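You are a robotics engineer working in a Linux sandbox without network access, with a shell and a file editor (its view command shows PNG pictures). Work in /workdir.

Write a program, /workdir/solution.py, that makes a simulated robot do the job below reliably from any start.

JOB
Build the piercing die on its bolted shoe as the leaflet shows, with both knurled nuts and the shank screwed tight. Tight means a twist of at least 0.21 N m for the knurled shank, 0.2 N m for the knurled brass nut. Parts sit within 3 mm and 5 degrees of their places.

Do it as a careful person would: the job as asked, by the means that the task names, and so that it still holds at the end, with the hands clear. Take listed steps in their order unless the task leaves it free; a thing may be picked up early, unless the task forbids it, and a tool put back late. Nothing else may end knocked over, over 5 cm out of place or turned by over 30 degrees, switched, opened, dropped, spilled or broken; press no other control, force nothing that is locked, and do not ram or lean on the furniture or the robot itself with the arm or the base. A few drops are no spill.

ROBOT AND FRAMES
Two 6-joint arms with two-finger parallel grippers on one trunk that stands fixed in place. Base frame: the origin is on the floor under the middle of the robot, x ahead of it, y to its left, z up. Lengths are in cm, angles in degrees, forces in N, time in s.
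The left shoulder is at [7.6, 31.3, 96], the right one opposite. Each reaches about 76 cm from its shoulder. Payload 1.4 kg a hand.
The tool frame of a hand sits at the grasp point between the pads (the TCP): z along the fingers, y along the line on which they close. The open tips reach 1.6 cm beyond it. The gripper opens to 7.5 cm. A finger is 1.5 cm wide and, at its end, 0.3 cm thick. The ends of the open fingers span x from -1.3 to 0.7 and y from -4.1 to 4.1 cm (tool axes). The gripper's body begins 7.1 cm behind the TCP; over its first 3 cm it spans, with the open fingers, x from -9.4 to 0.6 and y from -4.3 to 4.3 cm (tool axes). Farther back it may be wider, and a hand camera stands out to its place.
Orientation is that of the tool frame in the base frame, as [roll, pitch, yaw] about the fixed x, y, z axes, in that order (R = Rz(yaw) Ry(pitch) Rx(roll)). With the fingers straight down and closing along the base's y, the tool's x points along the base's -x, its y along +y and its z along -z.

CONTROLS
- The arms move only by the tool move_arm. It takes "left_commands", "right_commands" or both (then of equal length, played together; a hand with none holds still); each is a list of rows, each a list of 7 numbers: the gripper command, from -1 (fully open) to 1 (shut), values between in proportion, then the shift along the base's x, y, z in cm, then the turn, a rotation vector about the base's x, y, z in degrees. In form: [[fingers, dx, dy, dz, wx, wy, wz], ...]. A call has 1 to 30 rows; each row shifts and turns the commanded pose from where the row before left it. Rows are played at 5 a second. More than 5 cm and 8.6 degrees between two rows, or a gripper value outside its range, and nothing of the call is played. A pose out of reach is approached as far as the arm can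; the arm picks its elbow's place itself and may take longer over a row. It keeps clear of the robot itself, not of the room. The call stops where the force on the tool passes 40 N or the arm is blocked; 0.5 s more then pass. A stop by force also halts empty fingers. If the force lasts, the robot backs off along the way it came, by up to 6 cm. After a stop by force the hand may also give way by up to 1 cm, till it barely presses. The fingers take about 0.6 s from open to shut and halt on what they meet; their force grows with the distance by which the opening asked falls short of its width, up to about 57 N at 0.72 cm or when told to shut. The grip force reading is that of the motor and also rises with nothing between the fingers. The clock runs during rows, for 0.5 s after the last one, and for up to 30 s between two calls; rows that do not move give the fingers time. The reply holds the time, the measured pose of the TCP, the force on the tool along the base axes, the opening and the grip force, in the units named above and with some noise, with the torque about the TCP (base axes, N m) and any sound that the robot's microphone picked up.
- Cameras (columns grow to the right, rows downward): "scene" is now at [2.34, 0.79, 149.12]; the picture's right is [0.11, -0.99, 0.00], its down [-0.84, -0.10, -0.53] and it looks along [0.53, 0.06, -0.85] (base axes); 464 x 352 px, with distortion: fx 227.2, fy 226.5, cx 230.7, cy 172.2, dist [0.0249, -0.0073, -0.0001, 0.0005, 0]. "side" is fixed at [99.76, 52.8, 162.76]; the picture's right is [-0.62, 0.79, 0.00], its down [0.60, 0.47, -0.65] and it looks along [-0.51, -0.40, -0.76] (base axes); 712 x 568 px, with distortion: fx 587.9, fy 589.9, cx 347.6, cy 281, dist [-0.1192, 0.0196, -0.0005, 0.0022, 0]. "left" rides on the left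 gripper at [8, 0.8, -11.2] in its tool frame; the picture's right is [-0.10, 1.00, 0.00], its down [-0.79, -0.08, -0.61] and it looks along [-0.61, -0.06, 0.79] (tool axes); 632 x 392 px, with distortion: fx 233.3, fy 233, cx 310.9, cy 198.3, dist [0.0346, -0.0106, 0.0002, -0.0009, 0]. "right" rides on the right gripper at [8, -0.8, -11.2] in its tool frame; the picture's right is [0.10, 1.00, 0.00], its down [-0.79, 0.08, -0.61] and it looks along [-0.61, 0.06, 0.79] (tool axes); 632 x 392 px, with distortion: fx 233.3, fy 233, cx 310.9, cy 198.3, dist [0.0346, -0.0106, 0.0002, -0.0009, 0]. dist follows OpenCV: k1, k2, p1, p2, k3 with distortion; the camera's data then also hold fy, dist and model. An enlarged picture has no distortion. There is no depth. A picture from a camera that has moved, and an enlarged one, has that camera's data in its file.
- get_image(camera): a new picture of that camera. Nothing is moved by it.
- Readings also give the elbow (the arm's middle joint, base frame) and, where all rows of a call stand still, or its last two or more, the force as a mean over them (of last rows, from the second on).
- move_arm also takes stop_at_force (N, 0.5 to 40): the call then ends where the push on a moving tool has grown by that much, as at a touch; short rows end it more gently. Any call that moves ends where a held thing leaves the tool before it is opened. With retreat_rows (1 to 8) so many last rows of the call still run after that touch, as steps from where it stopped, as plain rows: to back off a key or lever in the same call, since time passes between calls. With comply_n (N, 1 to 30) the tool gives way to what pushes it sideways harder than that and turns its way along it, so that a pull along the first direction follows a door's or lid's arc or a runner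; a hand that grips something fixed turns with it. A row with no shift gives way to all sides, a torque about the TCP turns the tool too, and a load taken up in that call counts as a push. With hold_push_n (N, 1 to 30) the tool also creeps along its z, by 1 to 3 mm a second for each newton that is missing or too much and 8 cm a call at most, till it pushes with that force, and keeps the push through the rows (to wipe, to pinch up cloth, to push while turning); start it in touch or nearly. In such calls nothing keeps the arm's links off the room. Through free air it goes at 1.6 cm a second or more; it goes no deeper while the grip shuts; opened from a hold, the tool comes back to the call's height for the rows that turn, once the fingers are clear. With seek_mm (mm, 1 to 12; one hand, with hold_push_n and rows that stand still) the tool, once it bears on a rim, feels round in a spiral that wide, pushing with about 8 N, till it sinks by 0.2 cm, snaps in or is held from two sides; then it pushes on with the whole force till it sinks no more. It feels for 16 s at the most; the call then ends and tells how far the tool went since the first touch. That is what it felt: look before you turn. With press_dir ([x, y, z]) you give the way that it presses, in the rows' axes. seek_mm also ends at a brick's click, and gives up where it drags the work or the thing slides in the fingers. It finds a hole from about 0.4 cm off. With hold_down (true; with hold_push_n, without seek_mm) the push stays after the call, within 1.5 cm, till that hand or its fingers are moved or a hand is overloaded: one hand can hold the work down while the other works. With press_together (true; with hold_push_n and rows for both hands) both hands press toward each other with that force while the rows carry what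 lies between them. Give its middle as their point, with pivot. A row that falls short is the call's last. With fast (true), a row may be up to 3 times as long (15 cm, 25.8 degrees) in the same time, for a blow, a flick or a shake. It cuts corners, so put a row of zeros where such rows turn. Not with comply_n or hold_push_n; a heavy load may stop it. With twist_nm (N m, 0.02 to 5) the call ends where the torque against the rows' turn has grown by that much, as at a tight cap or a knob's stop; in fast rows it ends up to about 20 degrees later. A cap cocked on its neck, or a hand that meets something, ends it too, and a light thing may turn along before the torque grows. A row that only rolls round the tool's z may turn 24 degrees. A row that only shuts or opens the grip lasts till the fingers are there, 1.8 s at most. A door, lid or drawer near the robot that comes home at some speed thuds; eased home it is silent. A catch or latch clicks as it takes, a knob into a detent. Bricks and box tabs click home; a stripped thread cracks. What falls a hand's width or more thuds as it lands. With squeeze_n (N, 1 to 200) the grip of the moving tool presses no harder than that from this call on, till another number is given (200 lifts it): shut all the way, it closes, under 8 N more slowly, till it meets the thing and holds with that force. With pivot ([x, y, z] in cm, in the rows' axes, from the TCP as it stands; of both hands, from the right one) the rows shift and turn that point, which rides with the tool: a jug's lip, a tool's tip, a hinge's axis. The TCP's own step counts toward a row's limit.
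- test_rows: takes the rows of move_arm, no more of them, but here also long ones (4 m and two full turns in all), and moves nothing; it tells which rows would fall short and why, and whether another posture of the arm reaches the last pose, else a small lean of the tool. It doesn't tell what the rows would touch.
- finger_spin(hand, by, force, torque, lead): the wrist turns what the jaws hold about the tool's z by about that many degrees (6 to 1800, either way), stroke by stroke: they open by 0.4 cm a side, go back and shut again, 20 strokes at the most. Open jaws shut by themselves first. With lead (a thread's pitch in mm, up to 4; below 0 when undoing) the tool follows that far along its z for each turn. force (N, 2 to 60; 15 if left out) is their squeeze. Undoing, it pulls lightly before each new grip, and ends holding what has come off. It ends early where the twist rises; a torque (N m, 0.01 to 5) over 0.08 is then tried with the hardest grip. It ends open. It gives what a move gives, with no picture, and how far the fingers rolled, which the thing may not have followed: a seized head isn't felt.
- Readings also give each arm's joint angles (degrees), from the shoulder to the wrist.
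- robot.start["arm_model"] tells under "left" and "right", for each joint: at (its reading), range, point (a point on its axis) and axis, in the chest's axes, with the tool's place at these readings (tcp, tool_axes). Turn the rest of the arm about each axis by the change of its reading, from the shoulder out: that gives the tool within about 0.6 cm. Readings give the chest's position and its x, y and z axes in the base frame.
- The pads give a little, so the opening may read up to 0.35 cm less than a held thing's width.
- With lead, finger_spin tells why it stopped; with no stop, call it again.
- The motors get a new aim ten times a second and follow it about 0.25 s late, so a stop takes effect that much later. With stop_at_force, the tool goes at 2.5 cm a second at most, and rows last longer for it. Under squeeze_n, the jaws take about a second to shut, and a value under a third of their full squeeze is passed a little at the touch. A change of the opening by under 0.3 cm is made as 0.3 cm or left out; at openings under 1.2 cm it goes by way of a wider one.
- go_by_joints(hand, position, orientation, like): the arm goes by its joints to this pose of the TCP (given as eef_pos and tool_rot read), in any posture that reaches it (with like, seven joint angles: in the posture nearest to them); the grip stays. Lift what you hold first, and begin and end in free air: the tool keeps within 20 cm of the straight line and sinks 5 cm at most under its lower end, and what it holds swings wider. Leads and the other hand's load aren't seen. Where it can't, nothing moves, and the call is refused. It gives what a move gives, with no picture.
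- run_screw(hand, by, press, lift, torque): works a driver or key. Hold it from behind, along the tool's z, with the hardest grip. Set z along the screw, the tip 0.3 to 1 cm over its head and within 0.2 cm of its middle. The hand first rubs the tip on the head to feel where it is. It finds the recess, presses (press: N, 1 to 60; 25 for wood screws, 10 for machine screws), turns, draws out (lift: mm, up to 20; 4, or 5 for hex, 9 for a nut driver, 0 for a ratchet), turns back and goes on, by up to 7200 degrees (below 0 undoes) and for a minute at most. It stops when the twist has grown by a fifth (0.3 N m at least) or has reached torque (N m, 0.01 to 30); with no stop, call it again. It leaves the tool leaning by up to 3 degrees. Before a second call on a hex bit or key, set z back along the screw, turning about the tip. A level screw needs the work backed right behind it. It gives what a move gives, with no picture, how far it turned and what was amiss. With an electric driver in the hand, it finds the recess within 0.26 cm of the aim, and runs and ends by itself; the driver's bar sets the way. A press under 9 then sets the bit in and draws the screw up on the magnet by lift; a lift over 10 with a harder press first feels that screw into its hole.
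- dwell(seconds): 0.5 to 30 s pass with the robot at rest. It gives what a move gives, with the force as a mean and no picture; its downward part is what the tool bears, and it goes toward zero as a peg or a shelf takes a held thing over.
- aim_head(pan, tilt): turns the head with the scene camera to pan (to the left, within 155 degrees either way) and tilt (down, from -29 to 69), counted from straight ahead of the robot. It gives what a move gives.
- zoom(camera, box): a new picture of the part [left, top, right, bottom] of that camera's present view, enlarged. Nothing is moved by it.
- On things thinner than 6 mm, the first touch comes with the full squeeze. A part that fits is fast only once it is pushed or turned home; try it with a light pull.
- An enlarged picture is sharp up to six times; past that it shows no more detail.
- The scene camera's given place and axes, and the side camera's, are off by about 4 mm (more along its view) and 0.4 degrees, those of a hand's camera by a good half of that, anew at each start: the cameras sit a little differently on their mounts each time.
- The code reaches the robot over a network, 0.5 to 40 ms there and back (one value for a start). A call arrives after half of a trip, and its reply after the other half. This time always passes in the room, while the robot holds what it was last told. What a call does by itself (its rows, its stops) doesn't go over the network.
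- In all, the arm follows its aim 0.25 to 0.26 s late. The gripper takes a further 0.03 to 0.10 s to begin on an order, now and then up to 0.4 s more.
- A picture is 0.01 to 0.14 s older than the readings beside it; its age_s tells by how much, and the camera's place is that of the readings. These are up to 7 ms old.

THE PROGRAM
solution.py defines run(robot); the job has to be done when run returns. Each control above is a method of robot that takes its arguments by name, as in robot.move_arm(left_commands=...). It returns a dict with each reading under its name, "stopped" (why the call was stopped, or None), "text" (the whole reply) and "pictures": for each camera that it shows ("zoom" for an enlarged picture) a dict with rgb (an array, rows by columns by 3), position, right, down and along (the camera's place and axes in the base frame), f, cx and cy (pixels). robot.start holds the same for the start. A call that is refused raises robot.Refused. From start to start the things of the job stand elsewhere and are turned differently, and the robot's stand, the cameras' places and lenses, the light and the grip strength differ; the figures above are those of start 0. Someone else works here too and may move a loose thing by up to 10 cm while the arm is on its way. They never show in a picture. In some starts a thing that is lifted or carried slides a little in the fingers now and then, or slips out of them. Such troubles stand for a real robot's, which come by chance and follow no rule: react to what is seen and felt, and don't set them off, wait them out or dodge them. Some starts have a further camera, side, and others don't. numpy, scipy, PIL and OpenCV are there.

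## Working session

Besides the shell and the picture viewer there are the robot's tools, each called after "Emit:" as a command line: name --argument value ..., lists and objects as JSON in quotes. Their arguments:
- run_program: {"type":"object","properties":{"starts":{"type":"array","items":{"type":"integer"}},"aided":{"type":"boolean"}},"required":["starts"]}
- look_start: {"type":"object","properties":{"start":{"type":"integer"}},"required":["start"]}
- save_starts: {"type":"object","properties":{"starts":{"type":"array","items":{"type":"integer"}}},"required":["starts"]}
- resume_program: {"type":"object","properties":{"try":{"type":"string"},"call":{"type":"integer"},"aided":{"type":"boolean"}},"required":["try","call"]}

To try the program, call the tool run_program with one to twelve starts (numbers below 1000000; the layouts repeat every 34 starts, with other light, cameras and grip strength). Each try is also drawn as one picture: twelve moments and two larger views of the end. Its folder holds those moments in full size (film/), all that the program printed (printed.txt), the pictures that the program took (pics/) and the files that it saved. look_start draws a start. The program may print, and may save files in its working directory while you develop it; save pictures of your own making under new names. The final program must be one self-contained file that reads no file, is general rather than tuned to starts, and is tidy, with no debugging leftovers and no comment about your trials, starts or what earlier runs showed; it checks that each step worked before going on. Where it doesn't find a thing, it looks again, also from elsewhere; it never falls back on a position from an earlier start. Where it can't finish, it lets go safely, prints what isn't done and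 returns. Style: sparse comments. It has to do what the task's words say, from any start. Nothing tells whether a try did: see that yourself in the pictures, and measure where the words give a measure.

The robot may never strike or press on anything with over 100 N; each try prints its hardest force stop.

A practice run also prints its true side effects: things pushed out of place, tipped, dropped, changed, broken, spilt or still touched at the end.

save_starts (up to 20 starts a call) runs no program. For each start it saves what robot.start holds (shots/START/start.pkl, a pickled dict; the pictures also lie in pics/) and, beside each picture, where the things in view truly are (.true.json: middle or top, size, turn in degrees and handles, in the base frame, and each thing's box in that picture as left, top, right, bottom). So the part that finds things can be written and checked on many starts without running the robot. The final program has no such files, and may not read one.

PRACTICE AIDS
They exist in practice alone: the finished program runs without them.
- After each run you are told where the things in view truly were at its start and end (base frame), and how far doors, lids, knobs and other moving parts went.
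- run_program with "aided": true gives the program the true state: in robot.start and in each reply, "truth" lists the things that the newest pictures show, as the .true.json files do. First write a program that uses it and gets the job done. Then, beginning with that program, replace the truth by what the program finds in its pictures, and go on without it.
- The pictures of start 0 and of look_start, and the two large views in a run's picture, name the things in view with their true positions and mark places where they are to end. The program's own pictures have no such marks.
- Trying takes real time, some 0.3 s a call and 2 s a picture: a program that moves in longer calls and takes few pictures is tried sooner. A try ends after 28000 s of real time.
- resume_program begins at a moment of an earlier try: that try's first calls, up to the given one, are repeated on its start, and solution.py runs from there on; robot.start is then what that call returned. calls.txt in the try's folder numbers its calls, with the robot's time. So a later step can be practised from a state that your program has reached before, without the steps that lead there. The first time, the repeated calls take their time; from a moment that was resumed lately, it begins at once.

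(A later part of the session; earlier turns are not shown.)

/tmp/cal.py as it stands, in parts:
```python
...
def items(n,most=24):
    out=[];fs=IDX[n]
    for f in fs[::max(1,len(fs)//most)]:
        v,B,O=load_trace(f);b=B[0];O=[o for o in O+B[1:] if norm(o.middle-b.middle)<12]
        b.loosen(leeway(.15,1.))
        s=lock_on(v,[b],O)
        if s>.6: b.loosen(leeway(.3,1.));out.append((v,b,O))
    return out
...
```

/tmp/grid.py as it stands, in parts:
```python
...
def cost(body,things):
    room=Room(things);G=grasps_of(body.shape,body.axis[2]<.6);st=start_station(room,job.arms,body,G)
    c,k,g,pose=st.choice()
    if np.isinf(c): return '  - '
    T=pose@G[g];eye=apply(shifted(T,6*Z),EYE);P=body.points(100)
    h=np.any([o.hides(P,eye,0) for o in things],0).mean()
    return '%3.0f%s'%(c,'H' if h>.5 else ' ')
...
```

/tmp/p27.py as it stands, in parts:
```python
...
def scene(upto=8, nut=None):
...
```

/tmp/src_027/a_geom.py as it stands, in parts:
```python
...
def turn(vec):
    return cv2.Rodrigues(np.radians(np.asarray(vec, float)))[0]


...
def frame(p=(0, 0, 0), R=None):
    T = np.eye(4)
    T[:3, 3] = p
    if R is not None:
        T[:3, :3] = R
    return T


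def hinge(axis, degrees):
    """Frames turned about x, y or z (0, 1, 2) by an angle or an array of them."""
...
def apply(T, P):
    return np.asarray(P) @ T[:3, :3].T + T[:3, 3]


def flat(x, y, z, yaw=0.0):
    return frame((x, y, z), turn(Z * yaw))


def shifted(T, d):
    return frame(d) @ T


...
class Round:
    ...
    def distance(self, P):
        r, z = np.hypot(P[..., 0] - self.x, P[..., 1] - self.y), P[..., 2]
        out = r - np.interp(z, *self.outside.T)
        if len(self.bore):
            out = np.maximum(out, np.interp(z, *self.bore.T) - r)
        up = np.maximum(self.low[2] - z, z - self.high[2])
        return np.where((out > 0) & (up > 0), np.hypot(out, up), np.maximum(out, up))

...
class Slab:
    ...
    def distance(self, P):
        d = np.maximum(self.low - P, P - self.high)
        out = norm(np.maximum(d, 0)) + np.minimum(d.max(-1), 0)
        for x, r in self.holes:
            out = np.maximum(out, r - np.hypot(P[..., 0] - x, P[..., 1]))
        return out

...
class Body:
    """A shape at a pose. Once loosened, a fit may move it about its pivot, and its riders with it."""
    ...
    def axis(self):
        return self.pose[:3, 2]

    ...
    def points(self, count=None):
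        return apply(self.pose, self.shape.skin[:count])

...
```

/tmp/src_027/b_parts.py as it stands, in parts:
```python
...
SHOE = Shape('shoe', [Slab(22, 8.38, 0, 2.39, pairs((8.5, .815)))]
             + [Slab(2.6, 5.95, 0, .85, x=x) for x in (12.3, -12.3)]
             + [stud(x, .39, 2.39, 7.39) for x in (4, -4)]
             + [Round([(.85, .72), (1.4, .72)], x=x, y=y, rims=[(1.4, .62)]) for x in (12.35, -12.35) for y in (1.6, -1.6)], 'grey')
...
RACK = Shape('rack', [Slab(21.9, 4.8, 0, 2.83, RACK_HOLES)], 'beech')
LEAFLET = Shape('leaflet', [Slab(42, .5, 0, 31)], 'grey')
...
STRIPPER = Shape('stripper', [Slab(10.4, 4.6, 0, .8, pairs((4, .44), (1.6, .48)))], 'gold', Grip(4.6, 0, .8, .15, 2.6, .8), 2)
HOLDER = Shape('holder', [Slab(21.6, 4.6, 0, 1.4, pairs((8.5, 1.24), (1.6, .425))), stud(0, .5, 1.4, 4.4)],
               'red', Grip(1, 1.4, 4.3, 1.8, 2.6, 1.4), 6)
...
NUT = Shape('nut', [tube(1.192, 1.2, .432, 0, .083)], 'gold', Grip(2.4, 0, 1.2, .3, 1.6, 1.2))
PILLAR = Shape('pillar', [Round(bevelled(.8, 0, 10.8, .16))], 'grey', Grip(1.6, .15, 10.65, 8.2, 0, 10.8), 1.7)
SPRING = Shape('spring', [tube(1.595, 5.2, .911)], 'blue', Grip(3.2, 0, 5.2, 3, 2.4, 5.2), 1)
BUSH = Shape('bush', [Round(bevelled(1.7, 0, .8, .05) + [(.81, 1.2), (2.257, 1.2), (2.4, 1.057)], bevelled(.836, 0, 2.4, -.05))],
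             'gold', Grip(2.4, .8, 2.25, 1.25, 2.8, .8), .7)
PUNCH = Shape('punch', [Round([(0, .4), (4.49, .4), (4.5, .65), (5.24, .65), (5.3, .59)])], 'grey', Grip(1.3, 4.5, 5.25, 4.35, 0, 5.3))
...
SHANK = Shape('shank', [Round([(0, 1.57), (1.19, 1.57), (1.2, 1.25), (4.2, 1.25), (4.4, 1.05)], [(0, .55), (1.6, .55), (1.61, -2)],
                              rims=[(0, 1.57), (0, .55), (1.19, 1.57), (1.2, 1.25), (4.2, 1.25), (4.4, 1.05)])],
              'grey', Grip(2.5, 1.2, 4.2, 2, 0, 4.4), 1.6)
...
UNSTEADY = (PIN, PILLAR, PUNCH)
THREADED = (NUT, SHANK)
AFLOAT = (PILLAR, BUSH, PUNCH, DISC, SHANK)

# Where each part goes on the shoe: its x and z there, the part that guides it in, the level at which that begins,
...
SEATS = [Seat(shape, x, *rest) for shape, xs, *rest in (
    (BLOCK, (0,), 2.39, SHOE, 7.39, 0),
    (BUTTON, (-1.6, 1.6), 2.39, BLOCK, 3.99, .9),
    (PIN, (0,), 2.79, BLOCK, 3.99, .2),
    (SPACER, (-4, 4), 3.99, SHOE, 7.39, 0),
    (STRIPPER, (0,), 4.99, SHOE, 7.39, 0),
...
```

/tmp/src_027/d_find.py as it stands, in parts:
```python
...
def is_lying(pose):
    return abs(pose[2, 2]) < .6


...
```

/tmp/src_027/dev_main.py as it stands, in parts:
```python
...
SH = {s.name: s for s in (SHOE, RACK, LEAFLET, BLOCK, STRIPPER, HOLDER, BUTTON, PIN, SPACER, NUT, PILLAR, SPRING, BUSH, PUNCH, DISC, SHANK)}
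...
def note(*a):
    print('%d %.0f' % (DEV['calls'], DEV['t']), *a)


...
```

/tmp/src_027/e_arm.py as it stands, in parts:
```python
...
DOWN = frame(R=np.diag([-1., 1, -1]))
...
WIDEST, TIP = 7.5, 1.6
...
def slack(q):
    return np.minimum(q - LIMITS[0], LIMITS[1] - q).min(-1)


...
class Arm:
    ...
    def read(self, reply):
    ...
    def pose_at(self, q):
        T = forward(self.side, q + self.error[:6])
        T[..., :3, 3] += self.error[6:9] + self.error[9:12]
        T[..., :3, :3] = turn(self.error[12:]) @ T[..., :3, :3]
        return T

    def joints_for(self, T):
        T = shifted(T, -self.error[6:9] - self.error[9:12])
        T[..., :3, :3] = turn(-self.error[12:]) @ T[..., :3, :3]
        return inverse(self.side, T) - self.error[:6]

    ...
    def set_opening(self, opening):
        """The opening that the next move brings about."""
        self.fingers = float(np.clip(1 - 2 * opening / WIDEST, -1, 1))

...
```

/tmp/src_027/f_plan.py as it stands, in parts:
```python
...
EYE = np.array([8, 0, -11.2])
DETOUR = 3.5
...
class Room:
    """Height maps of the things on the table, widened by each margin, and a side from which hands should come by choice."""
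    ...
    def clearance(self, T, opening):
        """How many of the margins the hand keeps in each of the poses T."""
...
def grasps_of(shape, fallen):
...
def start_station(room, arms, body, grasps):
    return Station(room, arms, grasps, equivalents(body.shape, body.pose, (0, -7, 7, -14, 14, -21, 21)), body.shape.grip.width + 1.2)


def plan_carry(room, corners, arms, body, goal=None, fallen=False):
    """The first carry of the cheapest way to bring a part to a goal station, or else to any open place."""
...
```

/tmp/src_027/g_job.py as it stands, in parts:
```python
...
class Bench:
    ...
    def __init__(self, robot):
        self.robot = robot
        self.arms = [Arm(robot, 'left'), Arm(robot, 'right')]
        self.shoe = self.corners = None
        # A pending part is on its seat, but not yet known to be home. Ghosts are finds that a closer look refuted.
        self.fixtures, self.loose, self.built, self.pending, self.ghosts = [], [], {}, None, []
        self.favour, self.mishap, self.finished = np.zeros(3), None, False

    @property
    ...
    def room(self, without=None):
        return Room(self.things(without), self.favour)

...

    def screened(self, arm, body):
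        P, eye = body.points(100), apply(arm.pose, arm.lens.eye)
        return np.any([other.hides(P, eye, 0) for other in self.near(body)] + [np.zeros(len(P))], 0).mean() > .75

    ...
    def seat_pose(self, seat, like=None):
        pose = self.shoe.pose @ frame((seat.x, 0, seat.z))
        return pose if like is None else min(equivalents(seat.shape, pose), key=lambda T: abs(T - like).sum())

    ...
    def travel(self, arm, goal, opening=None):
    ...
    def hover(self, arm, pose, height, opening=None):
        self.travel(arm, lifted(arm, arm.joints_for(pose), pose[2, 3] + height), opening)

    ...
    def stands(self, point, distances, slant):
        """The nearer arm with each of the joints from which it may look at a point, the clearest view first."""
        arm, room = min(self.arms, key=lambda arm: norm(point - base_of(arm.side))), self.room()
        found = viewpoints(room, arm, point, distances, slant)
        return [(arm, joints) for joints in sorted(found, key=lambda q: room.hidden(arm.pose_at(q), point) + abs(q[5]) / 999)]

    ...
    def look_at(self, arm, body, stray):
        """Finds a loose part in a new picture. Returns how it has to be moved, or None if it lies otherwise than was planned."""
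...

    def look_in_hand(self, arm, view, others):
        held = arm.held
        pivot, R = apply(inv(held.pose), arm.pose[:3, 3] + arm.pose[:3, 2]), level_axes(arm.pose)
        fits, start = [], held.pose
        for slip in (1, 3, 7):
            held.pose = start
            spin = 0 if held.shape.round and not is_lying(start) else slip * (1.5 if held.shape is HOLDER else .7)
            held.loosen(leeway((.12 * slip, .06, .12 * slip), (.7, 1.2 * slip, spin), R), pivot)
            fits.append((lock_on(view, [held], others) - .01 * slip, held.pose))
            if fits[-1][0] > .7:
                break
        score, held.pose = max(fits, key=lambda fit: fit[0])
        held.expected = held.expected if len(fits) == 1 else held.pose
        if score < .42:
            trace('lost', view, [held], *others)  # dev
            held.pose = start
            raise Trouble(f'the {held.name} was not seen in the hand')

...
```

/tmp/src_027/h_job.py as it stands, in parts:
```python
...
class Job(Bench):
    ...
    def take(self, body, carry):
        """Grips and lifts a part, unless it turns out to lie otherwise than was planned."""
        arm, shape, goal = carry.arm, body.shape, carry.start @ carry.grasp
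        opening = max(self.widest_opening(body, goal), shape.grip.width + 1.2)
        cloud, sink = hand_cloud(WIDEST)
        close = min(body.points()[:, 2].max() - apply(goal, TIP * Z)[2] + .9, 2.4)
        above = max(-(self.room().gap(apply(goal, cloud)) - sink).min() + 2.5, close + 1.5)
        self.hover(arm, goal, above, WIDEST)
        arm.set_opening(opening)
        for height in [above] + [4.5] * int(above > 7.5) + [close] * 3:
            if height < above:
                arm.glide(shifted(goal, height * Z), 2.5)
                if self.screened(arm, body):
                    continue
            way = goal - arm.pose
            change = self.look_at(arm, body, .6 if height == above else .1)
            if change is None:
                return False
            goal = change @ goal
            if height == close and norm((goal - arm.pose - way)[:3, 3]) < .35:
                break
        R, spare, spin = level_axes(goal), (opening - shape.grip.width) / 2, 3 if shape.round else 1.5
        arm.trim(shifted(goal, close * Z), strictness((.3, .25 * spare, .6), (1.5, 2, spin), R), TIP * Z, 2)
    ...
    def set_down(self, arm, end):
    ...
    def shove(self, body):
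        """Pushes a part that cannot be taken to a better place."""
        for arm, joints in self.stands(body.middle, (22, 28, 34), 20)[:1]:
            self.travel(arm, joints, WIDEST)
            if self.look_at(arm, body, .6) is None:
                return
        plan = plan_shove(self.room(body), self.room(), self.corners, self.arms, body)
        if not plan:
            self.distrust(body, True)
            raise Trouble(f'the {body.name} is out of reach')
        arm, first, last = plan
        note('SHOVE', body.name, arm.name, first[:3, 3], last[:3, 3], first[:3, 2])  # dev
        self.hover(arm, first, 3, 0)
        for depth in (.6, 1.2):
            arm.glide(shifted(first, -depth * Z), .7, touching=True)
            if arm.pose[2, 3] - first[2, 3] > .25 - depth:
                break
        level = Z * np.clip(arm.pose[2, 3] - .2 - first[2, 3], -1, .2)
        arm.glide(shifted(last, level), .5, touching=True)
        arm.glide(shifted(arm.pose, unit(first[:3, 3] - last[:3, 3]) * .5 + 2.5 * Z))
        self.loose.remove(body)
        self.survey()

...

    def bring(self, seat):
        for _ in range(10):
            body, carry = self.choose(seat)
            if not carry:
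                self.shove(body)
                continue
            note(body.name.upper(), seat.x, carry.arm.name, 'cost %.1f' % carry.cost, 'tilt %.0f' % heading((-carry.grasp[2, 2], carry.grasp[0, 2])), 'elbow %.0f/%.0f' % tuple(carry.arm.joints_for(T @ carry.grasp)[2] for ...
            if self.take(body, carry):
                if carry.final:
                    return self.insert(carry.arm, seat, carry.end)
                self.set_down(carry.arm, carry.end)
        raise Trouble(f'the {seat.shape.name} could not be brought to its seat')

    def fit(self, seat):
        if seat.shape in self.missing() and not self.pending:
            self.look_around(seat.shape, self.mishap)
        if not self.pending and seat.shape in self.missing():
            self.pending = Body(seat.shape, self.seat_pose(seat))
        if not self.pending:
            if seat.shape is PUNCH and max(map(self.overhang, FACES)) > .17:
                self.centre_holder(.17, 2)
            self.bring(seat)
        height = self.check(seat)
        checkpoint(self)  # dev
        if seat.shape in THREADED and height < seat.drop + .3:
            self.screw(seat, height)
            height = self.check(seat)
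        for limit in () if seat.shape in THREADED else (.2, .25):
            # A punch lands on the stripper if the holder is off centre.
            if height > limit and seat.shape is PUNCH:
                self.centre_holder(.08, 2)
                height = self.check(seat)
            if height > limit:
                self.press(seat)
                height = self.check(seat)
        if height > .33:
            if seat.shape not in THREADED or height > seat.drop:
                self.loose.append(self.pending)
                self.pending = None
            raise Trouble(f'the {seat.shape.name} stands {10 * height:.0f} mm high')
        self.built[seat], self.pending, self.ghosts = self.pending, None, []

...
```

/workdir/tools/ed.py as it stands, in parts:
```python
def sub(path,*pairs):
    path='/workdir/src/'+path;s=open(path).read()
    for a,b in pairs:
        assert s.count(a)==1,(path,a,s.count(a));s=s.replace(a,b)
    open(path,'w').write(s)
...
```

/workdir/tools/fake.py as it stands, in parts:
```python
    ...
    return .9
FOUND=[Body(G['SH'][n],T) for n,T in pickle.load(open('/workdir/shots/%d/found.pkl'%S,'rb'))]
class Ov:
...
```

```bash
cd /workdir && cat > /tmp/e.py <<'E'
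exec(open('/workdir/tools/ed.py').read())
sub('g_job.py',
('''    def screened(self, arm, body):
        P, eye = body.points(100), apply(arm.pose, arm.lens.eye)
''','''    def screened(self, pose, body):
        P, eye = body.points(100), apply(pose, EYE)
'''),
('''    def look_in_hand(self, arm, view, others):
''','''    def look_from_afar(self, body):
        for arm, joints in self.stands(body.middle, (22, 28, 34), 20):
            if not self.screened(arm.pose_at(joints), body):
                self.travel(arm, joints, WIDEST)
                return self.look_at(arm, body, .6)
        return np.eye(4)

    def look_in_hand(self, arm, view, others):
'''),
('''        self.favour, self.mishap, self.finished = np.zeros(3), None, False
''','''        self.favour, self.mishap, self.cleared, self.finished = np.zeros(3), None, [], False
'''))
sub('h_job.py',
('''        self.hover(arm, goal, above, WIDEST)
        arm.set_opening(opening)
''','''        if self.screened(shifted(goal, above * Z), body):
            note('  screened')  # dev
            change = self.look_from_afar(body)
            if change is None:
                return False
            goal = change @ goal
        self.hover(arm, goal, above, WIDEST)
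        arm.set_opening(opening)
'''),
('''                if self.screened(arm, body):
                    continue
''','''            if self.screened(arm.pose, body):
                continue
'''),
('''        for arm, joints in self.stands(body.middle, (22, 28, 34), 20)[:1]:
            self.travel(arm, joints, WIDEST)
            if self.look_at(arm, body, .6) is None:
                return
        plan = plan_shove''','''        if self.look_from_afar(body) is None:
            return
        plan = plan_shove'''),
('''    def bring(self, seat):
''','''    def shut_in(self, body):
        """Whether a part will be hard to take once the assembly has grown up to its turn."""
        if self.shoe.distance(body.middle) > 12 or body.shape in UNSTEADY and not is_lying(body.pose):
            return False
        order = [seat.shape for seat in SEATS]
        before = SEATS[:order.index(body.shape) + order.count(body.shape) - 1]
        staying = self.fixtures + [b for b in self.loose if b is not body and b.shape not in order[:len(before)]]
        grown = [self.shoe] + [Body(seat.shape, self.seat_pose(seat)) for seat in before]
        grasps = grasps_of(body.shape, body.axis[2] < .6)
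        now, later = (start_station(Room(staying + die), self.arms, body, grasps).cost.min() for die in (self.assembly, grown))
        note('  shut in?', body.name, body.middle, '%.1f > %.1f' % (now, later))  # dev
        return later > min(now, 15) + DETOUR

    def clear_way(self):
        while body := next((b for b in self.loose if self.cleared.count(b.shape) < 4 and self.shut_in(b)), None):
            self.cleared.append(body.shape)
            carry = plan_carry(self.room(body), self.corners, self.arms, body)
            note('CLEAR', body.name, carry and ('%s cost %.1f' % (carry.arm.name, carry.cost), carry.end[:3, 3], carry.end[:3, 2]))  # dev
            if not carry:
                self.shove(body)
            elif self.take(body, carry):
                self.set_down(carry.arm, carry.end)

    def bring(self, seat):
'''),
('''        if not self.pending:
            if seat.shape is PUNCH and''','''        if not self.pending:
            if seat.shape in BULKY:
                self.clear_way()
            if seat.shape is PUNCH and'''))
sub('b_parts.py',('''THREADED = (NUT, SHANK)
''','''THREADED = (NUT, SHANK)
BULKY = (STRIPPER, PILLAR, SPRING, BUSH, HOLDER)
'''))
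E
python3 /tmp/e.py && python3 tools/build.py x_try && cat > /tmp/flag.py <<'E'
__name__='x';exec(open('/tmp/p27.py').read())
job=scene(6)
print(27,[(b.name,job.shut_in(b)) for b in job.loose if job.shut_in(b)])
for s in range(20):
    f='/workdir/shots/%d/found.pkl'%s
    if not os.path.exists(f): continue
    B=[Body(SH[n],T) for n,T in pickle.load(open(f,'rb'))]
    job.shoe=next(b for b in B if b.shape is SHOE);job.built={}
    job.fixtures=[b for b in B if b.shape in (LEAFLET,RACK)]; job.loose=[b for b in B if b.shape.grip]
    for seat in SEATS[:6]:
        b=next(b for b in job.loose if b.shape is seat.shape); job.loose.remove(b); b.pose=job.seat_pose(seat); job.built[seat]=b
    t=time.time();print(s,job.shoe.position,[b.name for b in job.loose if job.shut_in(b)],'%.1fs'%(time.time()-t))
E
python3 /tmp/flag.py
```

```text
2487 lines
  shut in? stripper [43.93  7.99 74.4 ] 0.0 > 0.0
  shut in? spring [ 43.24 -12.57  76.6 ] 0.0 > 0.0
  shut in? nut [ 47.57 -21.26  74.6 ] 0.0 > 0.0
  shut in? nut [63.17 -1.13 74.6 ] 2.5 > 9.4
  shut in? nut [63.17 -1.13 74.6 ] 2.5 > 9.4
27 [('nut', np.True_)]
  shut in? nut [43.15 -3.89 74.6 ] 0.2 > 0.2
  shut in? bush [62.59 -2.74 75.2 ] 1.8 > 1.8
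  shut in? shank [43.31 -9.68 75.41] 0.0 > 0.2
0 [49.3   8.95 74.  ] [] 0.5s
  shut in? holder [ 39.02 -30.33  76.2 ] 0.0 > 0.0
  shut in? spring [ 29.45 -12.1   76.6 ] 0.0 > 0.0
  shut in? spring [ 34.68 -18.97  76.6 ] 0.0 > 0.0
  shut in? nut [ 34.84 -11.86  74.6 ] 0.2 > 0.3
1 [ 44.08 -14.54  74.  ] [] 0.7s
  shut in? holder [36.06 -9.77 76.2 ] 0.0 > 0.0
  shut in? spring [ 47.32 -16.82  76.6 ] 0.0 > 0.0
  shut in? bush [ 53.19 -15.41  75.2 ] 0.0 > 0.0
2 [46.09 -0.03 74.  ] [] 0.5s
  shut in? disc [30.76  1.74 74.4 ] 0.0 > 0.0
  shut in? nut [38.08 -3.49 74.6 ] 0.0 > 0.0
  shut in? nut [ 33.96 -16.12  74.6 ] 0.0 > 0.0
3 [46.33 -4.34 74.  ] [] 0.5s
  shut in? spring [61.78 -8.96 76.6 ] 1.2 > 1.2
  shut in? bush [ 45.18 -16.65  75.2 ] 0.0 > 0.0
  shut in? shank [ 60.72 -15.74  75.41] 0.6 > 0.7
4 [50.74 -0.03 74.  ] [] 0.5s
  shut in? spring [ 32.52 -13.23  76.6 ] 0.0 > 0.0
  shut in? nut [56.59 -9.43 74.6 ] 0.4 > 0.4
  shut in? shank [ 35.63 -27.09  75.41] 0.0 > 0.6
5 [ 44.73 -14.5   74.  ] [] 0.5s
  shut in? stripper [36.3   9.68 74.4 ] 0.2 > 0.2
  shut in? spring [ 34.65 -13.03  76.6 ] 0.0 > 0.0
  shut in? nut [51.98 -7.61 74.6 ] 0.4 > 0.4
6 [45.07 -4.59 74.  ] [] 0.5s
  shut in? spring [ 37.03 -16.39  76.6 ] 0.0 > 0.0
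  shut in? bush [55.16 -0.08 75.2 ] 1.0 > 1.1
7 [44.9   5.85 74.  ] [] 0.3s
  shut in? spring [ 39.29 -19.09  76.6 ] 0.0 > 0.0
  shut in? spring [52.63 -9.78 76.6 ] 0.0 > 0.0
  shut in? nut [35.38  4.64 74.6 ] 0.0 > 0.0
  shut in? bush [30.64 -5.   75.2 ] 0.0 > 0.0
  shut in? bush [57.58  4.08 75.2 ] 1.0 > 1.0
8 [44.55  4.13 74.  ] [] 0.8s
  shut in? holder [ 40.75 -21.56  76.2 ] 0.0 > 0.0
  shut in? spring [ 62.02 -20.6   76.6 ] 0.7 > 0.7
  shut in? nut [45.11  1.64 74.6 ] 0.0 > 0.0
9 [54.57 -4.11 74.  ] [] 0.5s
  shut in? spring [60.12 16.6  76.6 ] 0.7 > 0.7
  shut in? nut [46.42 -5.01 74.6 ] 0.1 > 0.1
  shut in? nut [52.28  4.55 74.6 ] 0.4 > 0.4
  shut in? shank [52.26 -5.77 75.41] 0.0 > 0.0
10 [45.12 13.88 74.  ] [] 0.6s
  shut in? stripper [30.34 33.18 74.4 ] 0.0 > 0.0
  shut in? spring [30.1  23.55 76.6 ] 0.0 > 0.0
  shut in? nut [32.9   4.01 74.6 ] 0.0 > 0.0
  shut in? bush [51.87 11.99 75.2 ] 0.1 > 0.2
  shut in? bush [40.17  0.6  75.2 ] 0.0 > 0.0
  shut in? shank [35.21 11.37 75.41] 0.0 > 0.0
11 [44.38 24.91 74.  ] [] 1.0s
  shut in? holder [ 30.13 -19.39  76.2 ] 0.0 > 0.0
  shut in? spring [58.1  -1.63 76.6 ] 1.0 > 1.0
  shut in? shank [ 54.13 -17.6   75.41] 0.0 > 0.2
12 [44.66 -5.74 74.  ] [] 0.5s
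  shut in? nut [ 35.39 -29.84  74.6 ] 0.0 > 0.0
  shut in? nut [ 31.75 -17.74  74.6 ] 0.0 > 0.0
  shut in? bush [ 60.32 -22.2   75.2 ] 0.5 > 0.5
13 [ 44.71 -15.26  74.  ] [] 0.5s
```

```bash
cd /workdir && sed -i "s#pickle.load(open('/workdir/shots/%d/found.pkl'%S,'rb'))\]#pickle.load(open(os.environ.get('SCENE') or '/workdir/shots/%d/found.pkl'%S,'rb'))]#" tools/fake.py && cat > /tmp/mk.py <<'E'
exec(open('/workdir/tools/lib.py').read())
known,_=pickle.load(open('/tmp/known27.pkl','rb'))
pickle.dump(known,open('/tmp/sc0.pkl','wb'))
def mod(i,**kw):
    K=list(known)
    for name,(x,y,yaw) in kw.items():
        k=max(j for j,(n,T) in enumerate(K) if n==name)
        K[k]=(name,flat(x,y,74,yaw)@(SHANK.lying if name=='shank' else np.eye(4)))
    pickle.dump(K,open('/tmp/sc%d.pkl'%i,'wb'))
mod(1,nut=(40,-20,0),disc=(63.5,-2,0),shank=(64,7,40),bush=(66,-10,0))
mod(2,nut=(40,-20,0),disc=(66,0,0),shank=(63,-9,130))
mod(3,nut=(40,-20,0),shank=(65.5,-1,100),spring=(63,8,0))
E
python3 /tmp/mk.py; for i in 0 1; do (SCENE=/tmp/sc$i.pkl python3 tools/fake.py $i; grep "CLEAR\|Trying\|Stopped\|Not done\|is built\|SHOVE\|screened\|^[0-9 ]* \(NUT\|DISC\|SHANK\|BUSH\)" /tmp/fake_start$i/log.txt | cut -c1-170) > /tmp/o$i.txt 2>&1 & done; wait; for i in 2 3; do (SCENE=/tmp/sc$i.pkl python3 tools/fake.py $i; grep "CLEAR\|Trying\|Stopped\|Not done\|is built\|SHOVE\|screened\|^[0-9 ]* \(NUT\|DISC\|SHANK\|BUSH\)" /tmp/fake_start$i/log.txt | cut -c1-170) > /tmp/o$i.txt 2>&1 & done; wait; cat /tmp/o[0-3].txt
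```

```text
0 t 916 pics 208 calls 649
144 193 SHOVE spacer left [75.18 41.91 75.44] [71.43 48.41 75.44] [ 0.78  0.16 -0.6 ]
169 234 CLEAR nut ('right cost 4.3', array([ 34., -47.,  74.]), array([0., 0., 1.]))
205 294 NUT -4 right cost 2.6 tilt 25 elbow 110/59 [ 47.57 -21.26  74.  ] [ 0. -0.  1.] final
298 420 NUT 4 right cost 4.0 tilt 35 elbow 143/62 [ 34.14 -47.15  74.  ] [0. 0. 1.] final
492 677 BUSH -8.5 right cost 3.1 tilt 25 elbow 124/64 [ 43.56 -34.01  74.  ] [0. 0. 1.] final
511 701 BUSH 8.5 right cost 6.6 tilt 0 elbow 52/83 [ 57.95 -33.53  74.  ] [0. 0. 1.] [38. -5. 74.]
524 720 BUSH 8.5 left cost 3.1 tilt 25 elbow 87/63 [37.97 -5.02 74.  ] [0. 0. 1.] final
612 831 DISC 0 right cost 3.6 tilt 30 elbow 109/56 [ 43.96 -52.12  74.  ] [ 0. -0.  1.] final
630 854 SHOVE shank right [ 76.24 -32.48  75.43] [ 76.24 -37.48  75.43] [ 0.8  -0.05 -0.6 ]
636 875 SHOVE shank right [ 75.99 -42.9   75.43] [ 75.99 -37.9   75.43] [ 0.79 -0.12 -0.6 ]
642 894 SHOVE shank right [ 76.83 -33.45  75.43] [ 76.83 -38.45  75.43] [ 0.8  -0.06 -0.6 ]
Trying again: the shank is out of reach
Trying again: the shank is out of reach
Trying again: the shank is out of reach
Trying again: the shank is out of reach
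Trying again: the shank is out of reach
Trying again: the shank is out of reach
Trying again: the shank is out of reach
Trying again: the shank is out of reach
Trying again: the shank is out of reach
Trying again: the shank is out of reach
Stopped: a step failed ten times
Not done: shank, centring of the holder
1 t 1013 pics 253 calls 769
122 162 SHOVE spacer left [75.18 41.91 75.44] [71.43 48.41 75.44] [ 0.78  0.16 -0.6 ]
147 203 CLEAR disc ('right cost 4.2', array([ 44., -48.,  74.]), array([0., 0., 1.]))
162 229 CLEAR shank ('left cost 18.0', array([33.02, -5.  , 75.69]), array([ 0.99,  0.  , -0.1 ]))
195 279 NUT -4 right cost 2.6 tilt 25 elbow 110/59 [ 47.57 -21.26  74.  ] [ 0. -0.  1.] final
288 405 NUT 4 right cost 4.2 tilt 35 elbow 140/62 [ 40. -20.  74.] [0. 0. 1.] final
468 645 BUSH -8.5 right cost 3.1 tilt 25 elbow 124/64 [ 43.56 -34.01  74.  ] [0. 0. 1.] final
488 669 BUSH 8.5 right cost 7.8 tilt 40 elbow 53/57 [ 66. -10.  74.] [0. 0. 1.] final
568 758 DISC 0 right cost 3.6 tilt 30 elbow 115/56 [ 44.14 -48.1   74.  ] [0. 0. 1.] final
593 788 SHANK 0 right cost 10.9 tilt 95 elbow 89/114 [32.96 -4.93 75.69] [ 0.99  0.   -0.1 ] [ 37.01 -33.72  75.69]
609 806 SHANK 0 right cost 7.4 tilt 58 elbow 81/91 [ 36.87 -33.72  75.69] [ 0.5   0.86 -0.1 ] final
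The die is built, with both nuts and the shank tight.
2 t 1061 pics 255 calls 797
121 162 SHOVE spacer left [75.18 41.91 75.44] [71.43 48.41 75.44] [ 0.78  0.16 -0.6 ]
147 204 CLEAR disc None
149 206 SHOVE disc right [67.33 -4.67 75.84] [64.83 -0.34 75.84] [ 0.64  0.29 -0.71]
158 235 CLEAR shank ('right cost 4.6', array([ 43.01, -49.72,  75.69]), array([ 0.5 ,  0.86, -0.1 ]))
175 260 CLEAR disc ('left cost 4.0', array([35., -5., 74.]), array([0., 0., 1.]))
216 327 NUT -4 right cost 2.6 tilt 25 elbow 110/59 [ 47.57 -21.26  74.  ] [ 0. -0.  1.] final
318 453 NUT 4 right cost 4.2 tilt 35 elbow 140/62 [ 40. -20.  74.] [0. 0. 1.] final
495 674 BUSH -8.5 right cost 3.1 tilt 25 elbow 124/64 [ 43.56 -34.01  74.  ] [0. 0. 1.] final
512 692 BUSH 8.5 right cost 6.6 tilt 0 elbow 52/53 [ 57.95 -33.53  74.  ] [0. 0. 1.] [38.  9. 74.]
527 715 BUSH 8.5 left cost 3.1 tilt 25 elbow 119/63 [38.04  9.06 74.  ] [0. 0. 1.] final
609 817 DISC 0 right cost 3.6 tilt 30 elbow 122/56 [35.   -4.98 74.  ] [0. 0. 1.] final
631 843 SHANK 0 right cost 7.4 tilt 58 elbow 67/91 [ 42.8  -49.63  75.69] [ 0.5   0.86 -0.1 ] final
The die is built, with both nuts and the shank tight.
3 t 1004 pics 247 calls 764
132 174 SHOVE spacer left [75.18 41.91 75.44] [71.43 48.41 75.44] [ 0.78  0.16 -0.6 ]
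160 217 CLEAR shank ('left cost 13.3', array([35.  , -5.  , 74.22]), array([-0.11, -0.08,  0.99]))
191 264 NUT -4 right cost 2.6 tilt 25 elbow 110/59 [ 47.57 -21.26  74.  ] [ 0. -0.  1.] final
286 392 NUT 4 right cost 4.2 tilt 35 elbow 140/62 [ 40. -20.  74.] [0. 0. 1.] final
472 628 BUSH -8.5 right cost 3.1 tilt 25 elbow 124/64 [ 43.56 -34.01  74.  ] [0. 0. 1.] final
493 653 BUSH 8.5 right cost 6.6 tilt 0 elbow 52/52 [ 57.95 -33.53  74.  ] [0. 0. 1.] [38.  7. 74.]
509 676 BUSH 8.5 left cost 3.1 tilt 25 elbow 116/63 [37.98  6.98 74.  ] [0. 0. 1.] final
586 776 DISC 0 right cost 3.6 tilt 30 elbow 109/56 [ 43.96 -52.12  74.  ] [ 0. -0.  1.] final
604 799 SHANK 0 right cost 3.5 tilt 35 elbow 132/62 [35.25 -5.15 74.  ] [0. 0. 1.] final
The die is built, with both nuts and the shank tight.
```

```bash
cd /workdir && sed -n 1,74p src/e_arm.py && sed -n '/def send(self/,$p' src/e_arm.py && python3 -c "
import pickle
s=pickle.load(open('/workdir/shots/0/start.pkl','rb'))
for j in s['arm_model']['right']['joints'] if 'joints' in s['arm_model']['right'] else [s['arm_model']['right']]: print(j)
"
```

```text
# ---------------------------------------------------------------- the arms

# Joints: azimuth, shoulder, elbow, wrist pitch, wrist yaw, roll.
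LIMITS = np.array([[-140, -84, 22, -86, -86, -116], [140, 114, 171, 86, 86, 116]], float)
OVERRUN = np.array([4, 2, 6, 1.5, 1.5, 1.5])
PLAY = np.array([.28, 1.15, .42, .45, .5, .42])
LASH = np.array([.16, 0, 0, 0, .09, .05])
FLEX = np.array([.05, .07, .02, 0, 0, 0])
SCATTER = np.array([.08, .2, .25, .15, .12, .12])
BIAS = .35
# The robot's own solution for a pose is vague along this way of the joints, the more the straighter the elbow.
VAGUE = np.array([0, .06, .11, .07, 0, 0])
STIFFNESS = np.array([80, 80, 80, 10, 10, 10])
DOWN = frame(R=np.diag([-1., 1, -1]))
TOOL = frame((-4.4, 0, -16.63)) @ DOWN
UPPER, FORE = 26.4, np.array([24.5, 0, 6])
WIDEST, TIP = 7.5, 1.6
FINGER_RIMS = Shape('fingers', [Lines([[(x, side * (WIDEST / 2 + y), z) for x, y, z in line] for side in (1, -1) for line in (
    ((.65, .353, 1.1), (.65, .719, -1)), ((.65, .973, -1.7), (.65, 2.014, -4.2)), ((-1.6, .031, .5), (-4.35, .221, -2.5)))])])


class Trouble(Exception):
    """A step did not work out."""


def base_of(side):
    return np.array([6., 30 * side, 96])


def forward(side, q):
    a, s, e, w, v, r = np.moveaxis(q, -1, 0)
    return (frame(base_of(side)) @ hinge(2, a) @ frame(2 * X) @ hinge(1, s) @ frame(UPPER * Z) @ hinge(1, e - 90)
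            @ frame(FORE) @ hinge(1, w - 90) @ frame(-7.4 * Z) @ hinge(0, v) @ hinge(2, r) @ TOOL)


def inverse(side, T):
    """Joint angles for tool poses; the elbow is straight for those out of reach."""
    W = T @ inv(TOOL)
    x, y, z = np.moveaxis(W[..., :3, 3] - base_of(side), -1, 0)
    a = np.arctan2(y, x)
    M = hinge(2, -np.degrees(a)) @ W
    pitch = np.arctan2(M[..., 0, 2], M[..., 2, 2])
    x, z, fore = np.hypot(x, y) - 2 + 7.4 * np.sin(pitch), z + 7.4 * np.cos(pitch), norm(FORE)
    bend = np.arccos(np.clip((x * x + z * z - UPPER ** 2 - fore ** 2) / (2 * UPPER * fore), -1, 1))
    s = np.arctan2(x, z) - np.arctan2(fore * np.sin(bend), UPPER + fore * np.cos(bend))
    e = bend + np.arctan2(FORE[2], FORE[0])
    return np.degrees(np.stack([a, s, e, pitch - s - e + np.pi, -np.arcsin(np.clip(M[..., 1, 2], -1, 1)),
                                np.arctan2(M[..., 1, 0], M[..., 1, 1])], -1))


def slack(q):
    return np.minimum(q - LIMITS[0], LIMITS[1] - q).min(-1)


def jacobian(side, q, point=np.zeros(3)):
    T = forward(side, q + .01 * np.eye(7, 6))
    return np.array([difference(T[6], moved, point) for moved in T[:6]]).T / .01


def eased(rows):
    """Shares of a way after each of about so many rows, starting and ending gently."""
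    steps = np.ones(int(np.ceil(rows)) + (rows > 1))
    steps[[0, -1]] = .5
    if rows > 4:
        steps = np.r_[steps[:-1], .7, .35, .15]
    return np.cumsum(steps) / steps.sum()


def hand_shape(opening):
    return Shape('hand', [Finger(1, opening), Finger(-1, opening), Slab(10.4, max(8.8, opening + 6), -8.8, -6.1, x=-4.4)])


    def send(self, rows, fast=False):
        for k in range(0, len(rows), 30):
            self.read(self.robot.move_arm(**{self.name + '_commands': rows[k:k + 30]}, fast=fast))
            if self.held and self.opening < .25:
                name, self.held, self.load = self.held.name, None, 0.0
                raise Trouble(f'the {name} slipped out of the fingers')
            if self.halted:
                return False
        return True

    def sag(self, q):
        if not self.load:
            return np.zeros(6)
        rise = jacobian(self.side, q, apply(self.in_hand, self.held.shape.centre))[2] / 100
        return -np.degrees(np.degrees(rise) * self.load / STIFFNESS)

    def follow(self, path, touching=False, opening=None, fast=False):
        """Leads the joints along a path, each aimed ahead by its play, after the fingers if an opening is given."""
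        rows, start, last, way = [], self.q, self.q, np.zeros(6)
        rest = before = self.motors
        if opening is not None:
            rows = self.finger_rows(opening)
        for q in path:
            going = abs(q - last) > .3 * SCATTER
            way, last = np.where(going, np.sign(q - last), way), np.where(going, q, last)
            lead = self.play * way - self.bias - self.sag(q)
            self.gears = np.where(going, q + FLEX * lead, self.gears)
            rest = np.where(going, self.gears + LASH * way, rest)
            rows += self.rows_to(rest + lead, fast)
        self.gears = self.gears - 2 * LASH * way * (abs(last - start) > 1)
        expected, bends = self.command - lead, np.array([start, *path])[-9:, 2]
        # After a move with a nearly straight elbow, the hand takes a while to come to where it is read.
        if not touching and bends.min() < 37 and np.ptp(bends) > 5:
            rows += [[self.fingers] + [0.] * 6] * 8
        if not self.send(rows, fast):
            return False
        crept = np.sign(self.motors - before) * (way == 0) * (abs(self.motors - before) > 1.2 * SCATTER)
        self.lag = expected - self.play * crept - self.motors
        self.fade_bias(min(.02 + .01 * abs(self.q - start).max(), .3))
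        if not touching and not fast and (way + crept).any():
            self.learn_play(way + crept)
            self.mind_obstacle()
        note('      move', way.astype(int), 'lag', self.lag, 'bias', self.bias, 'play', self.play, 'e %.0f' % self.q[2], 'shift', getattr(self, 'shifts', ''), crept.astype(int) if crept.any() else '')  # dev
        return True

    def fade_bias(self, drift):
        keep = np.repeat([1, np.sqrt(1 - (drift / BIAS) ** 2), 1], 6)
        self.bias *= keep[6]
        self.joint_doubt *= np.outer(keep, keep)
        self.joint_doubt[6:12, 6:12] += np.eye(6) * drift ** 2

    def learn_play(self, way):
        """Corrects the commanded pose, the bias and the play by the lag of the joints that have moved."""
        T, moved = forward(self.side, self.command), way != 0
        shift = np.linalg.lstsq(jacobian(self.side, self.motors + self.lag / 2), block_diag(np.eye(3), T[:3, :3]), rcond=None)[0]
        H, lag = np.c_[shift, np.eye(6), -np.diag(way)][moved], self.lag[moved]
        P = self.joint_doubt + block_diag(leeway(.02, .05), np.zeros((6, 6)), np.diag(.01 * PLAY * moved) ** 2)
        scatter = np.diag(np.hypot(SCATTER, VAGUE / np.sin(np.radians(max(self.q[2], 20) - 14) / 2))[moved]) ** 2
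        surprise = lag @ np.linalg.solve(H @ P @ H.T + scatter, lag) / len(lag)
        gain = P @ H.T @ np.linalg.inv(H @ P @ H.T + scatter * max(surprise / 3, 1))
        change, self.joint_doubt = -gain @ lag, P - gain @ H @ P
        self.command = inverse(self.side, shifted(T, change[:3]) @ frame(R=turn(change[3:6])))
        self.bias, self.play = self.bias + change[6:12], np.clip(self.play + change[12:], .4 * PLAY, 2 * PLAY)
        self.shifts = getattr(self, 'shifts', 0) + change[:6]  # dev

    def mind_obstacle(self):
        """Gives up where move after move ends far from its aim, rather than press on."""
        miss = jacobian(self.side, self.motors)[:3] @ self.lag
        self.strays = self.strays + 1 if norm(miss) > 1.8 else 0
        if self.strays > 2:
            self.strays = 0
            self.joint_doubt[:6, :6] += leeway(1, 3)
            raise Trouble('the hand has run against something')

    def bear(self, load):
        before = self.sag(self.q)
        self.load = load
        self.joint_doubt[6:12, 6:12] += np.diag(.3 * (self.sag(self.q) - before)) ** 2

    def sweep(self, corners):
        """The path along straight lines in joint space."""
        path = []
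        for a, b in zip(corners, corners[1:]):
            T = forward(self.side, np.linspace(a, b, 5))
            steps = np.array([difference(A, B) for A, B in zip(T, T[1:])])
            rows = 4 * max(norm(steps[:, :3]).max() / 4.3, norm(steps[:, 3:]).max() / 7.6)
            path += list(a + np.outer(eased(rows), b - a)) if rows > .01 else []
        return path or [corners[-1]]

    def line(self, goal, pace, point=np.zeros(3)):
        """The path that takes a point of the tool straight to where it is in the goal pose."""
        d, pivot = difference(self.pose, goal, point), apply(self.pose, point)
        shares = eased(max(norm(d[:3]) / pace, norm(d[3:]) / 7, .5))
        path = self.joints_for(np.array([nudged(self.pose, d * share, pivot) for share in shares]))
        if slack(path[-1]) < -3.5:
            raise Trouble('out of reach')
        return path

    def glide(self, goal, pace=1.5, touching=False):
        return self.follow(self.line(goal, pace), touching)

    def trim(self, goal, weights, point=np.zeros(3), tries=3):
        """Corrects the pose with those joints that promise the least weighted miss, till that miss is below one."""
        for _ in range(tries):
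            miss = weights @ difference(self.pose, goal, point)
            if norm(miss) < 1:
                break
            J = weights @ jacobian(self.side, self.q + self.error[:6], point)
            plans = []
            for code in range(64):
                used = J * (code >> np.arange(6) & 1)
                step = np.linalg.solve(used.T @ used + .05 * np.eye(6), used.T @ miss)
                plans.append((norm(miss - used @ step) ** 2 + .6 * np.sum((used * SCATTER) ** 2), code, step))
            _, code, step = min(plans)
            if not code:
                break
            if not self.follow(self.sweep([self.q, self.q + step])):
                return False
        return True

    def shoulder_way(self, q, point):
        """How the shoulder turns, and how the pose changes at a point of the tool, for each cm that this point rises by it."""
        way = jacobian(self.side, q + self.error[:6], point)[:, 1]
        return np.eye(6)[1] / way[2], way / way[2]

    def dip(self, depth, point, touching=True):
        """Lowers a point of the tool by the shoulder alone, whose arc does not stray as a straight way does."""
        step = -depth * self.shoulder_way(self.q, point)[0]
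        return self.follow(self.q + np.outer(eased(abs(depth) / .5), step), touching)

    def set_opening(self, opening):
        """The opening that the next move brings about."""
        self.fingers = float(np.clip(1 - 2 * opening / WIDEST, -1, 1))

    def finger_rows(self, opening):
        """Rows that take any strain off the joints, so that they do not creep, and then set the fingers."""
        rows = self.rows_to(self.motors - self.bias - self.sag(self.q))
        self.set_opening(opening)
        return rows + [[self.fingers] + [0.] * 6]

    def work_fingers(self, opening):
        self.send(self.finger_rows(opening))

    def twist(self, path, opening, fast):
        """Follows a clockwise path. Tells the torque (N m) that the roll joint's lag shows at its end, or None if it was stopped."""
        if self.follow([*path[2:-2:5 if fast else 2], path[-1]], True, opening, fast):
            return -np.radians(self.lag[5]) * STIFFNESS[5]
{'at': [-27.59, 5.35, 0.0, 98.07, 76.6, 91.22, -27.32], 'range': [[-148.0, 173.0], [-88.0, 118.0], [0.0, 0.0], [2.0, 175.0], [-88.0, 88.0], [2.0, 178.0], [-118.0, 118.0]], 'point': [[6.0, -30.0, -4.09], [7.77, -30.92, 0.0], [7.77, -30.92, 0.0], [9.95, -32.06, 26.29], [32.31, -43.75, 26.44], [35.81, -45.58, 19.04], [32.27, -43.82, 15.51]], 'axis': [[0.0, 0.0, 1.0], [0.4632, 0.8862, 0.0], [0.0, 0.0, 0.0], [0.4632, 0.8862, 0.0], [0.4632, 0.8862, 0.0], [-0.8862, 0.4632, 0.0002], [-0.01, -0.0187, -0.9998]], 'slides': [False, False, False, False, False, False, False], 'tcp': [27.74, -44.04, 2.45], 'tool_axes': [[-0.9999, 0.0049, 0.0099], [0.0047, 0.9998, -0.0188], [-0.01, -0.0187, -0.9998]]}
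```

```bash
cd /workdir && cat > /tmp/reach.py <<'E'
__name__='x';exec(open('/tmp/p27.py').read())
job=scene(0);arm=job.arms[1];room=Room([])
def reach(lean,roll,z,op,bend=22):
    best=None
    r=np.arange(60,80,.1)
    T=np.array([flat(6+x,-30,74+z)@hinge(1,-lean)@hinge(2,roll)@DOWN@frame(-TIP*Z) for x in r])
    q=arm.joints_for(T);ok=(slack(q)>0)&(q[:,2]>=bend)
    if not ok.any(): return '   -  '
    return '%5.1f%s'%(r[ok][-1],'*' if room.clearance(T[ok][-1:],op)[0]==0 else ' ')
for op in (0,4.5):
  for z in (.8,1.4,2,3):
    for roll in (0,45,90):
        print('op',op,'z',z,'roll',roll,' '.join('%d:%s'%(l,reach(l,roll,z,op)) for l in (45,50,53,56,60,64,68,72)))
print([reach(53,0,1.4,0,b) for b in (22,26,30,35,40)])
print(job.loose[-4].name,job.loose[-4].middle)
E
python3 /tmp/reach.py; grep -n "^FACES" -B8 -A8 src/*.py | head -40
```

```text
op 0 z 0.8 roll 0 45: 68.5  50: 70.2  53: 71.2  56: 72.1* 60: 73.2* 64: 74.2* 68: 75.0* 72: 75.6*
op 0 z 0.8 roll 45 45: 69.3  50: 70.9  53: 71.8  56: 72.7  60: 73.7* 64: 74.5* 68: 75.2* 72: 75.7*
op 0 z 0.8 roll 90 45: 71.3  50: 72.7  53: 73.4  56: 74.1  60: 74.8  64: 75.3* 68: 75.7* 72: 75.9*
op 0 z 1.4 roll 0 45: 68.4  50: 70.2  53: 71.2  56: 72.2  60: 73.3* 64: 74.3* 68: 75.1* 72: 75.8*
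op 0 z 1.4 roll 45 45: 69.3  50: 71.0  53: 71.9  56: 72.7  60: 73.7  64: 74.6* 68: 75.3* 72: 75.8*
op 0 z 1.4 roll 90 45: 71.3  50: 72.7  53: 73.5  56: 74.1  60: 74.9  64: 75.5  68: 75.9* 72: 76.1*
op 0 z 2 roll 0 45: 68.4  50: 70.2  53: 71.3  56: 72.2  60: 73.3* 64: 74.3* 68: 75.2* 72: 75.8*
op 0 z 2 roll 45 45: 69.3  50: 71.0  53: 71.9  56: 72.8  60: 73.8  64: 74.7* 68: 75.4* 72: 76.0*
op 0 z 2 roll 90 45: 71.4  50: 72.8  53: 73.5  56: 74.2  60: 75.0  64: 75.6  68: 76.0  72: 76.2*
op 0 z 3 roll 0 45: 68.4  50: 70.2  53: 71.3  56: 72.2  60: 73.4  64: 74.4* 68: 75.3* 72: 76.0*
op 0 z 3 roll 45 45: 69.3  50: 71.0  53: 71.9  56: 72.8  60: 73.9  64: 74.8  68: 75.5* 72: 76.1*
op 0 z 3 roll 90 45: 71.4  50: 72.8  53: 73.6  56: 74.3  60: 75.1  64: 75.7  68: 76.2  72: 76.4 
op 4.5 z 0.8 roll 0 45: 68.5  50: 70.2  53: 71.2  56: 72.1* 60: 73.2* 64: 74.2* 68: 75.0* 72: 75.6*
op 4.5 z 0.8 roll 45 45: 69.3* 50: 70.9* 53: 71.8* 56: 72.7* 60: 73.7* 64: 74.5* 68: 75.2* 72: 75.7*
op 4.5 z 0.8 roll 90 45: 71.3* 50: 72.7* 53: 73.4* 56: 74.1* 60: 74.8* 64: 75.3* 68: 75.7* 72: 75.9*
op 4.5 z 1.4 roll 0 45: 68.4  50: 70.2  53: 71.2  56: 72.2  60: 73.3* 64: 74.3* 68: 75.1* 72: 75.8*
op 4.5 z 1.4 roll 45 45: 69.3* 50: 71.0* 53: 71.9* 56: 72.7* 60: 73.7* 64: 74.6* 68: 75.3* 72: 75.8*
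op 4.5 z 1.4 roll 90 45: 71.3* 50: 72.7* 53: 73.5* 56: 74.1* 60: 74.9* 64: 75.5* 68: 75.9* 72: 76.1*
op 4.5 z 2 roll 0 45: 68.4  50: 70.2  53: 71.3  56: 72.2  60: 73.3* 64: 74.3* 68: 75.2* 72: 75.8*
op 4.5 z 2 roll 45 45: 69.3  50: 71.0  53: 71.9  56: 72.8  60: 73.8  64: 74.7* 68: 75.4* 72: 76.0*
op 4.5 z 2 roll 90 45: 71.4  50: 72.8  53: 73.5  56: 74.2* 60: 75.0* 64: 75.6* 68: 76.0* 72: 76.2*
op 4.5 z 3 roll 0 45: 68.4  50: 70.2  53: 71.3  56: 72.2  60: 73.4  64: 74.4* 68: 75.3* 72: 76.0*
op 4.5 z 3 roll 45 45: 69.3  50: 71.0  53: 71.9  56: 72.8  60: 73.9  64: 74.8  68: 75.5* 72: 76.1*
op 4.5 z 3 roll 90 45: 71.4  50: 72.8  53: 73.6  56: 74.3  60: 75.1  64: 75.7  68: 76.2  72: 76.4*
[' 71.2 ', ' 71.1 ', ' 70.9 ', ' 70.5 ', ' 70.0 ']
shank [ 78.45 -36.93  75.46]
src/b_parts.py-78-    (HOLDER, (0,), 8.39, BUSH, 9.99, 0),
src/b_parts.py-79-    (PUNCH, (-1.6, 1.6), 5.29, HOLDER, 9.79, .3),
src/b_parts.py-80-    (DISC, (0,), 10.59, HOLDER, 12.79, 0),
src/b_parts.py-81-    (SHANK, (0,), 11.39, HOLDER, 12.79, .95)) for x in xs]
src/b_parts.py-82-HOLDER_SEAT = next(seat for seat in SEATS if seat.shape is HOLDER)
src/b_parts.py-83-
src/b_parts.py-84-# The upright faces of the holder: the outward way, the point that counts, and the points at which it may be pushed.
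src/b_parts.py-85-Face = namedtuple('Face', 'out mark points')
src/b_parts.py:86:FACES = [Face(side * Y, 8.5 * end * X, np.outer([9.8, 6], end * X) + 2.3 * side * Y) for end in (1, -1) for side in (1, -1)]
src/b_parts.py:87:FACES += [Face(end * X, 0 * X, 10.8 * end * X[None]) for end in (1, -1)]
```

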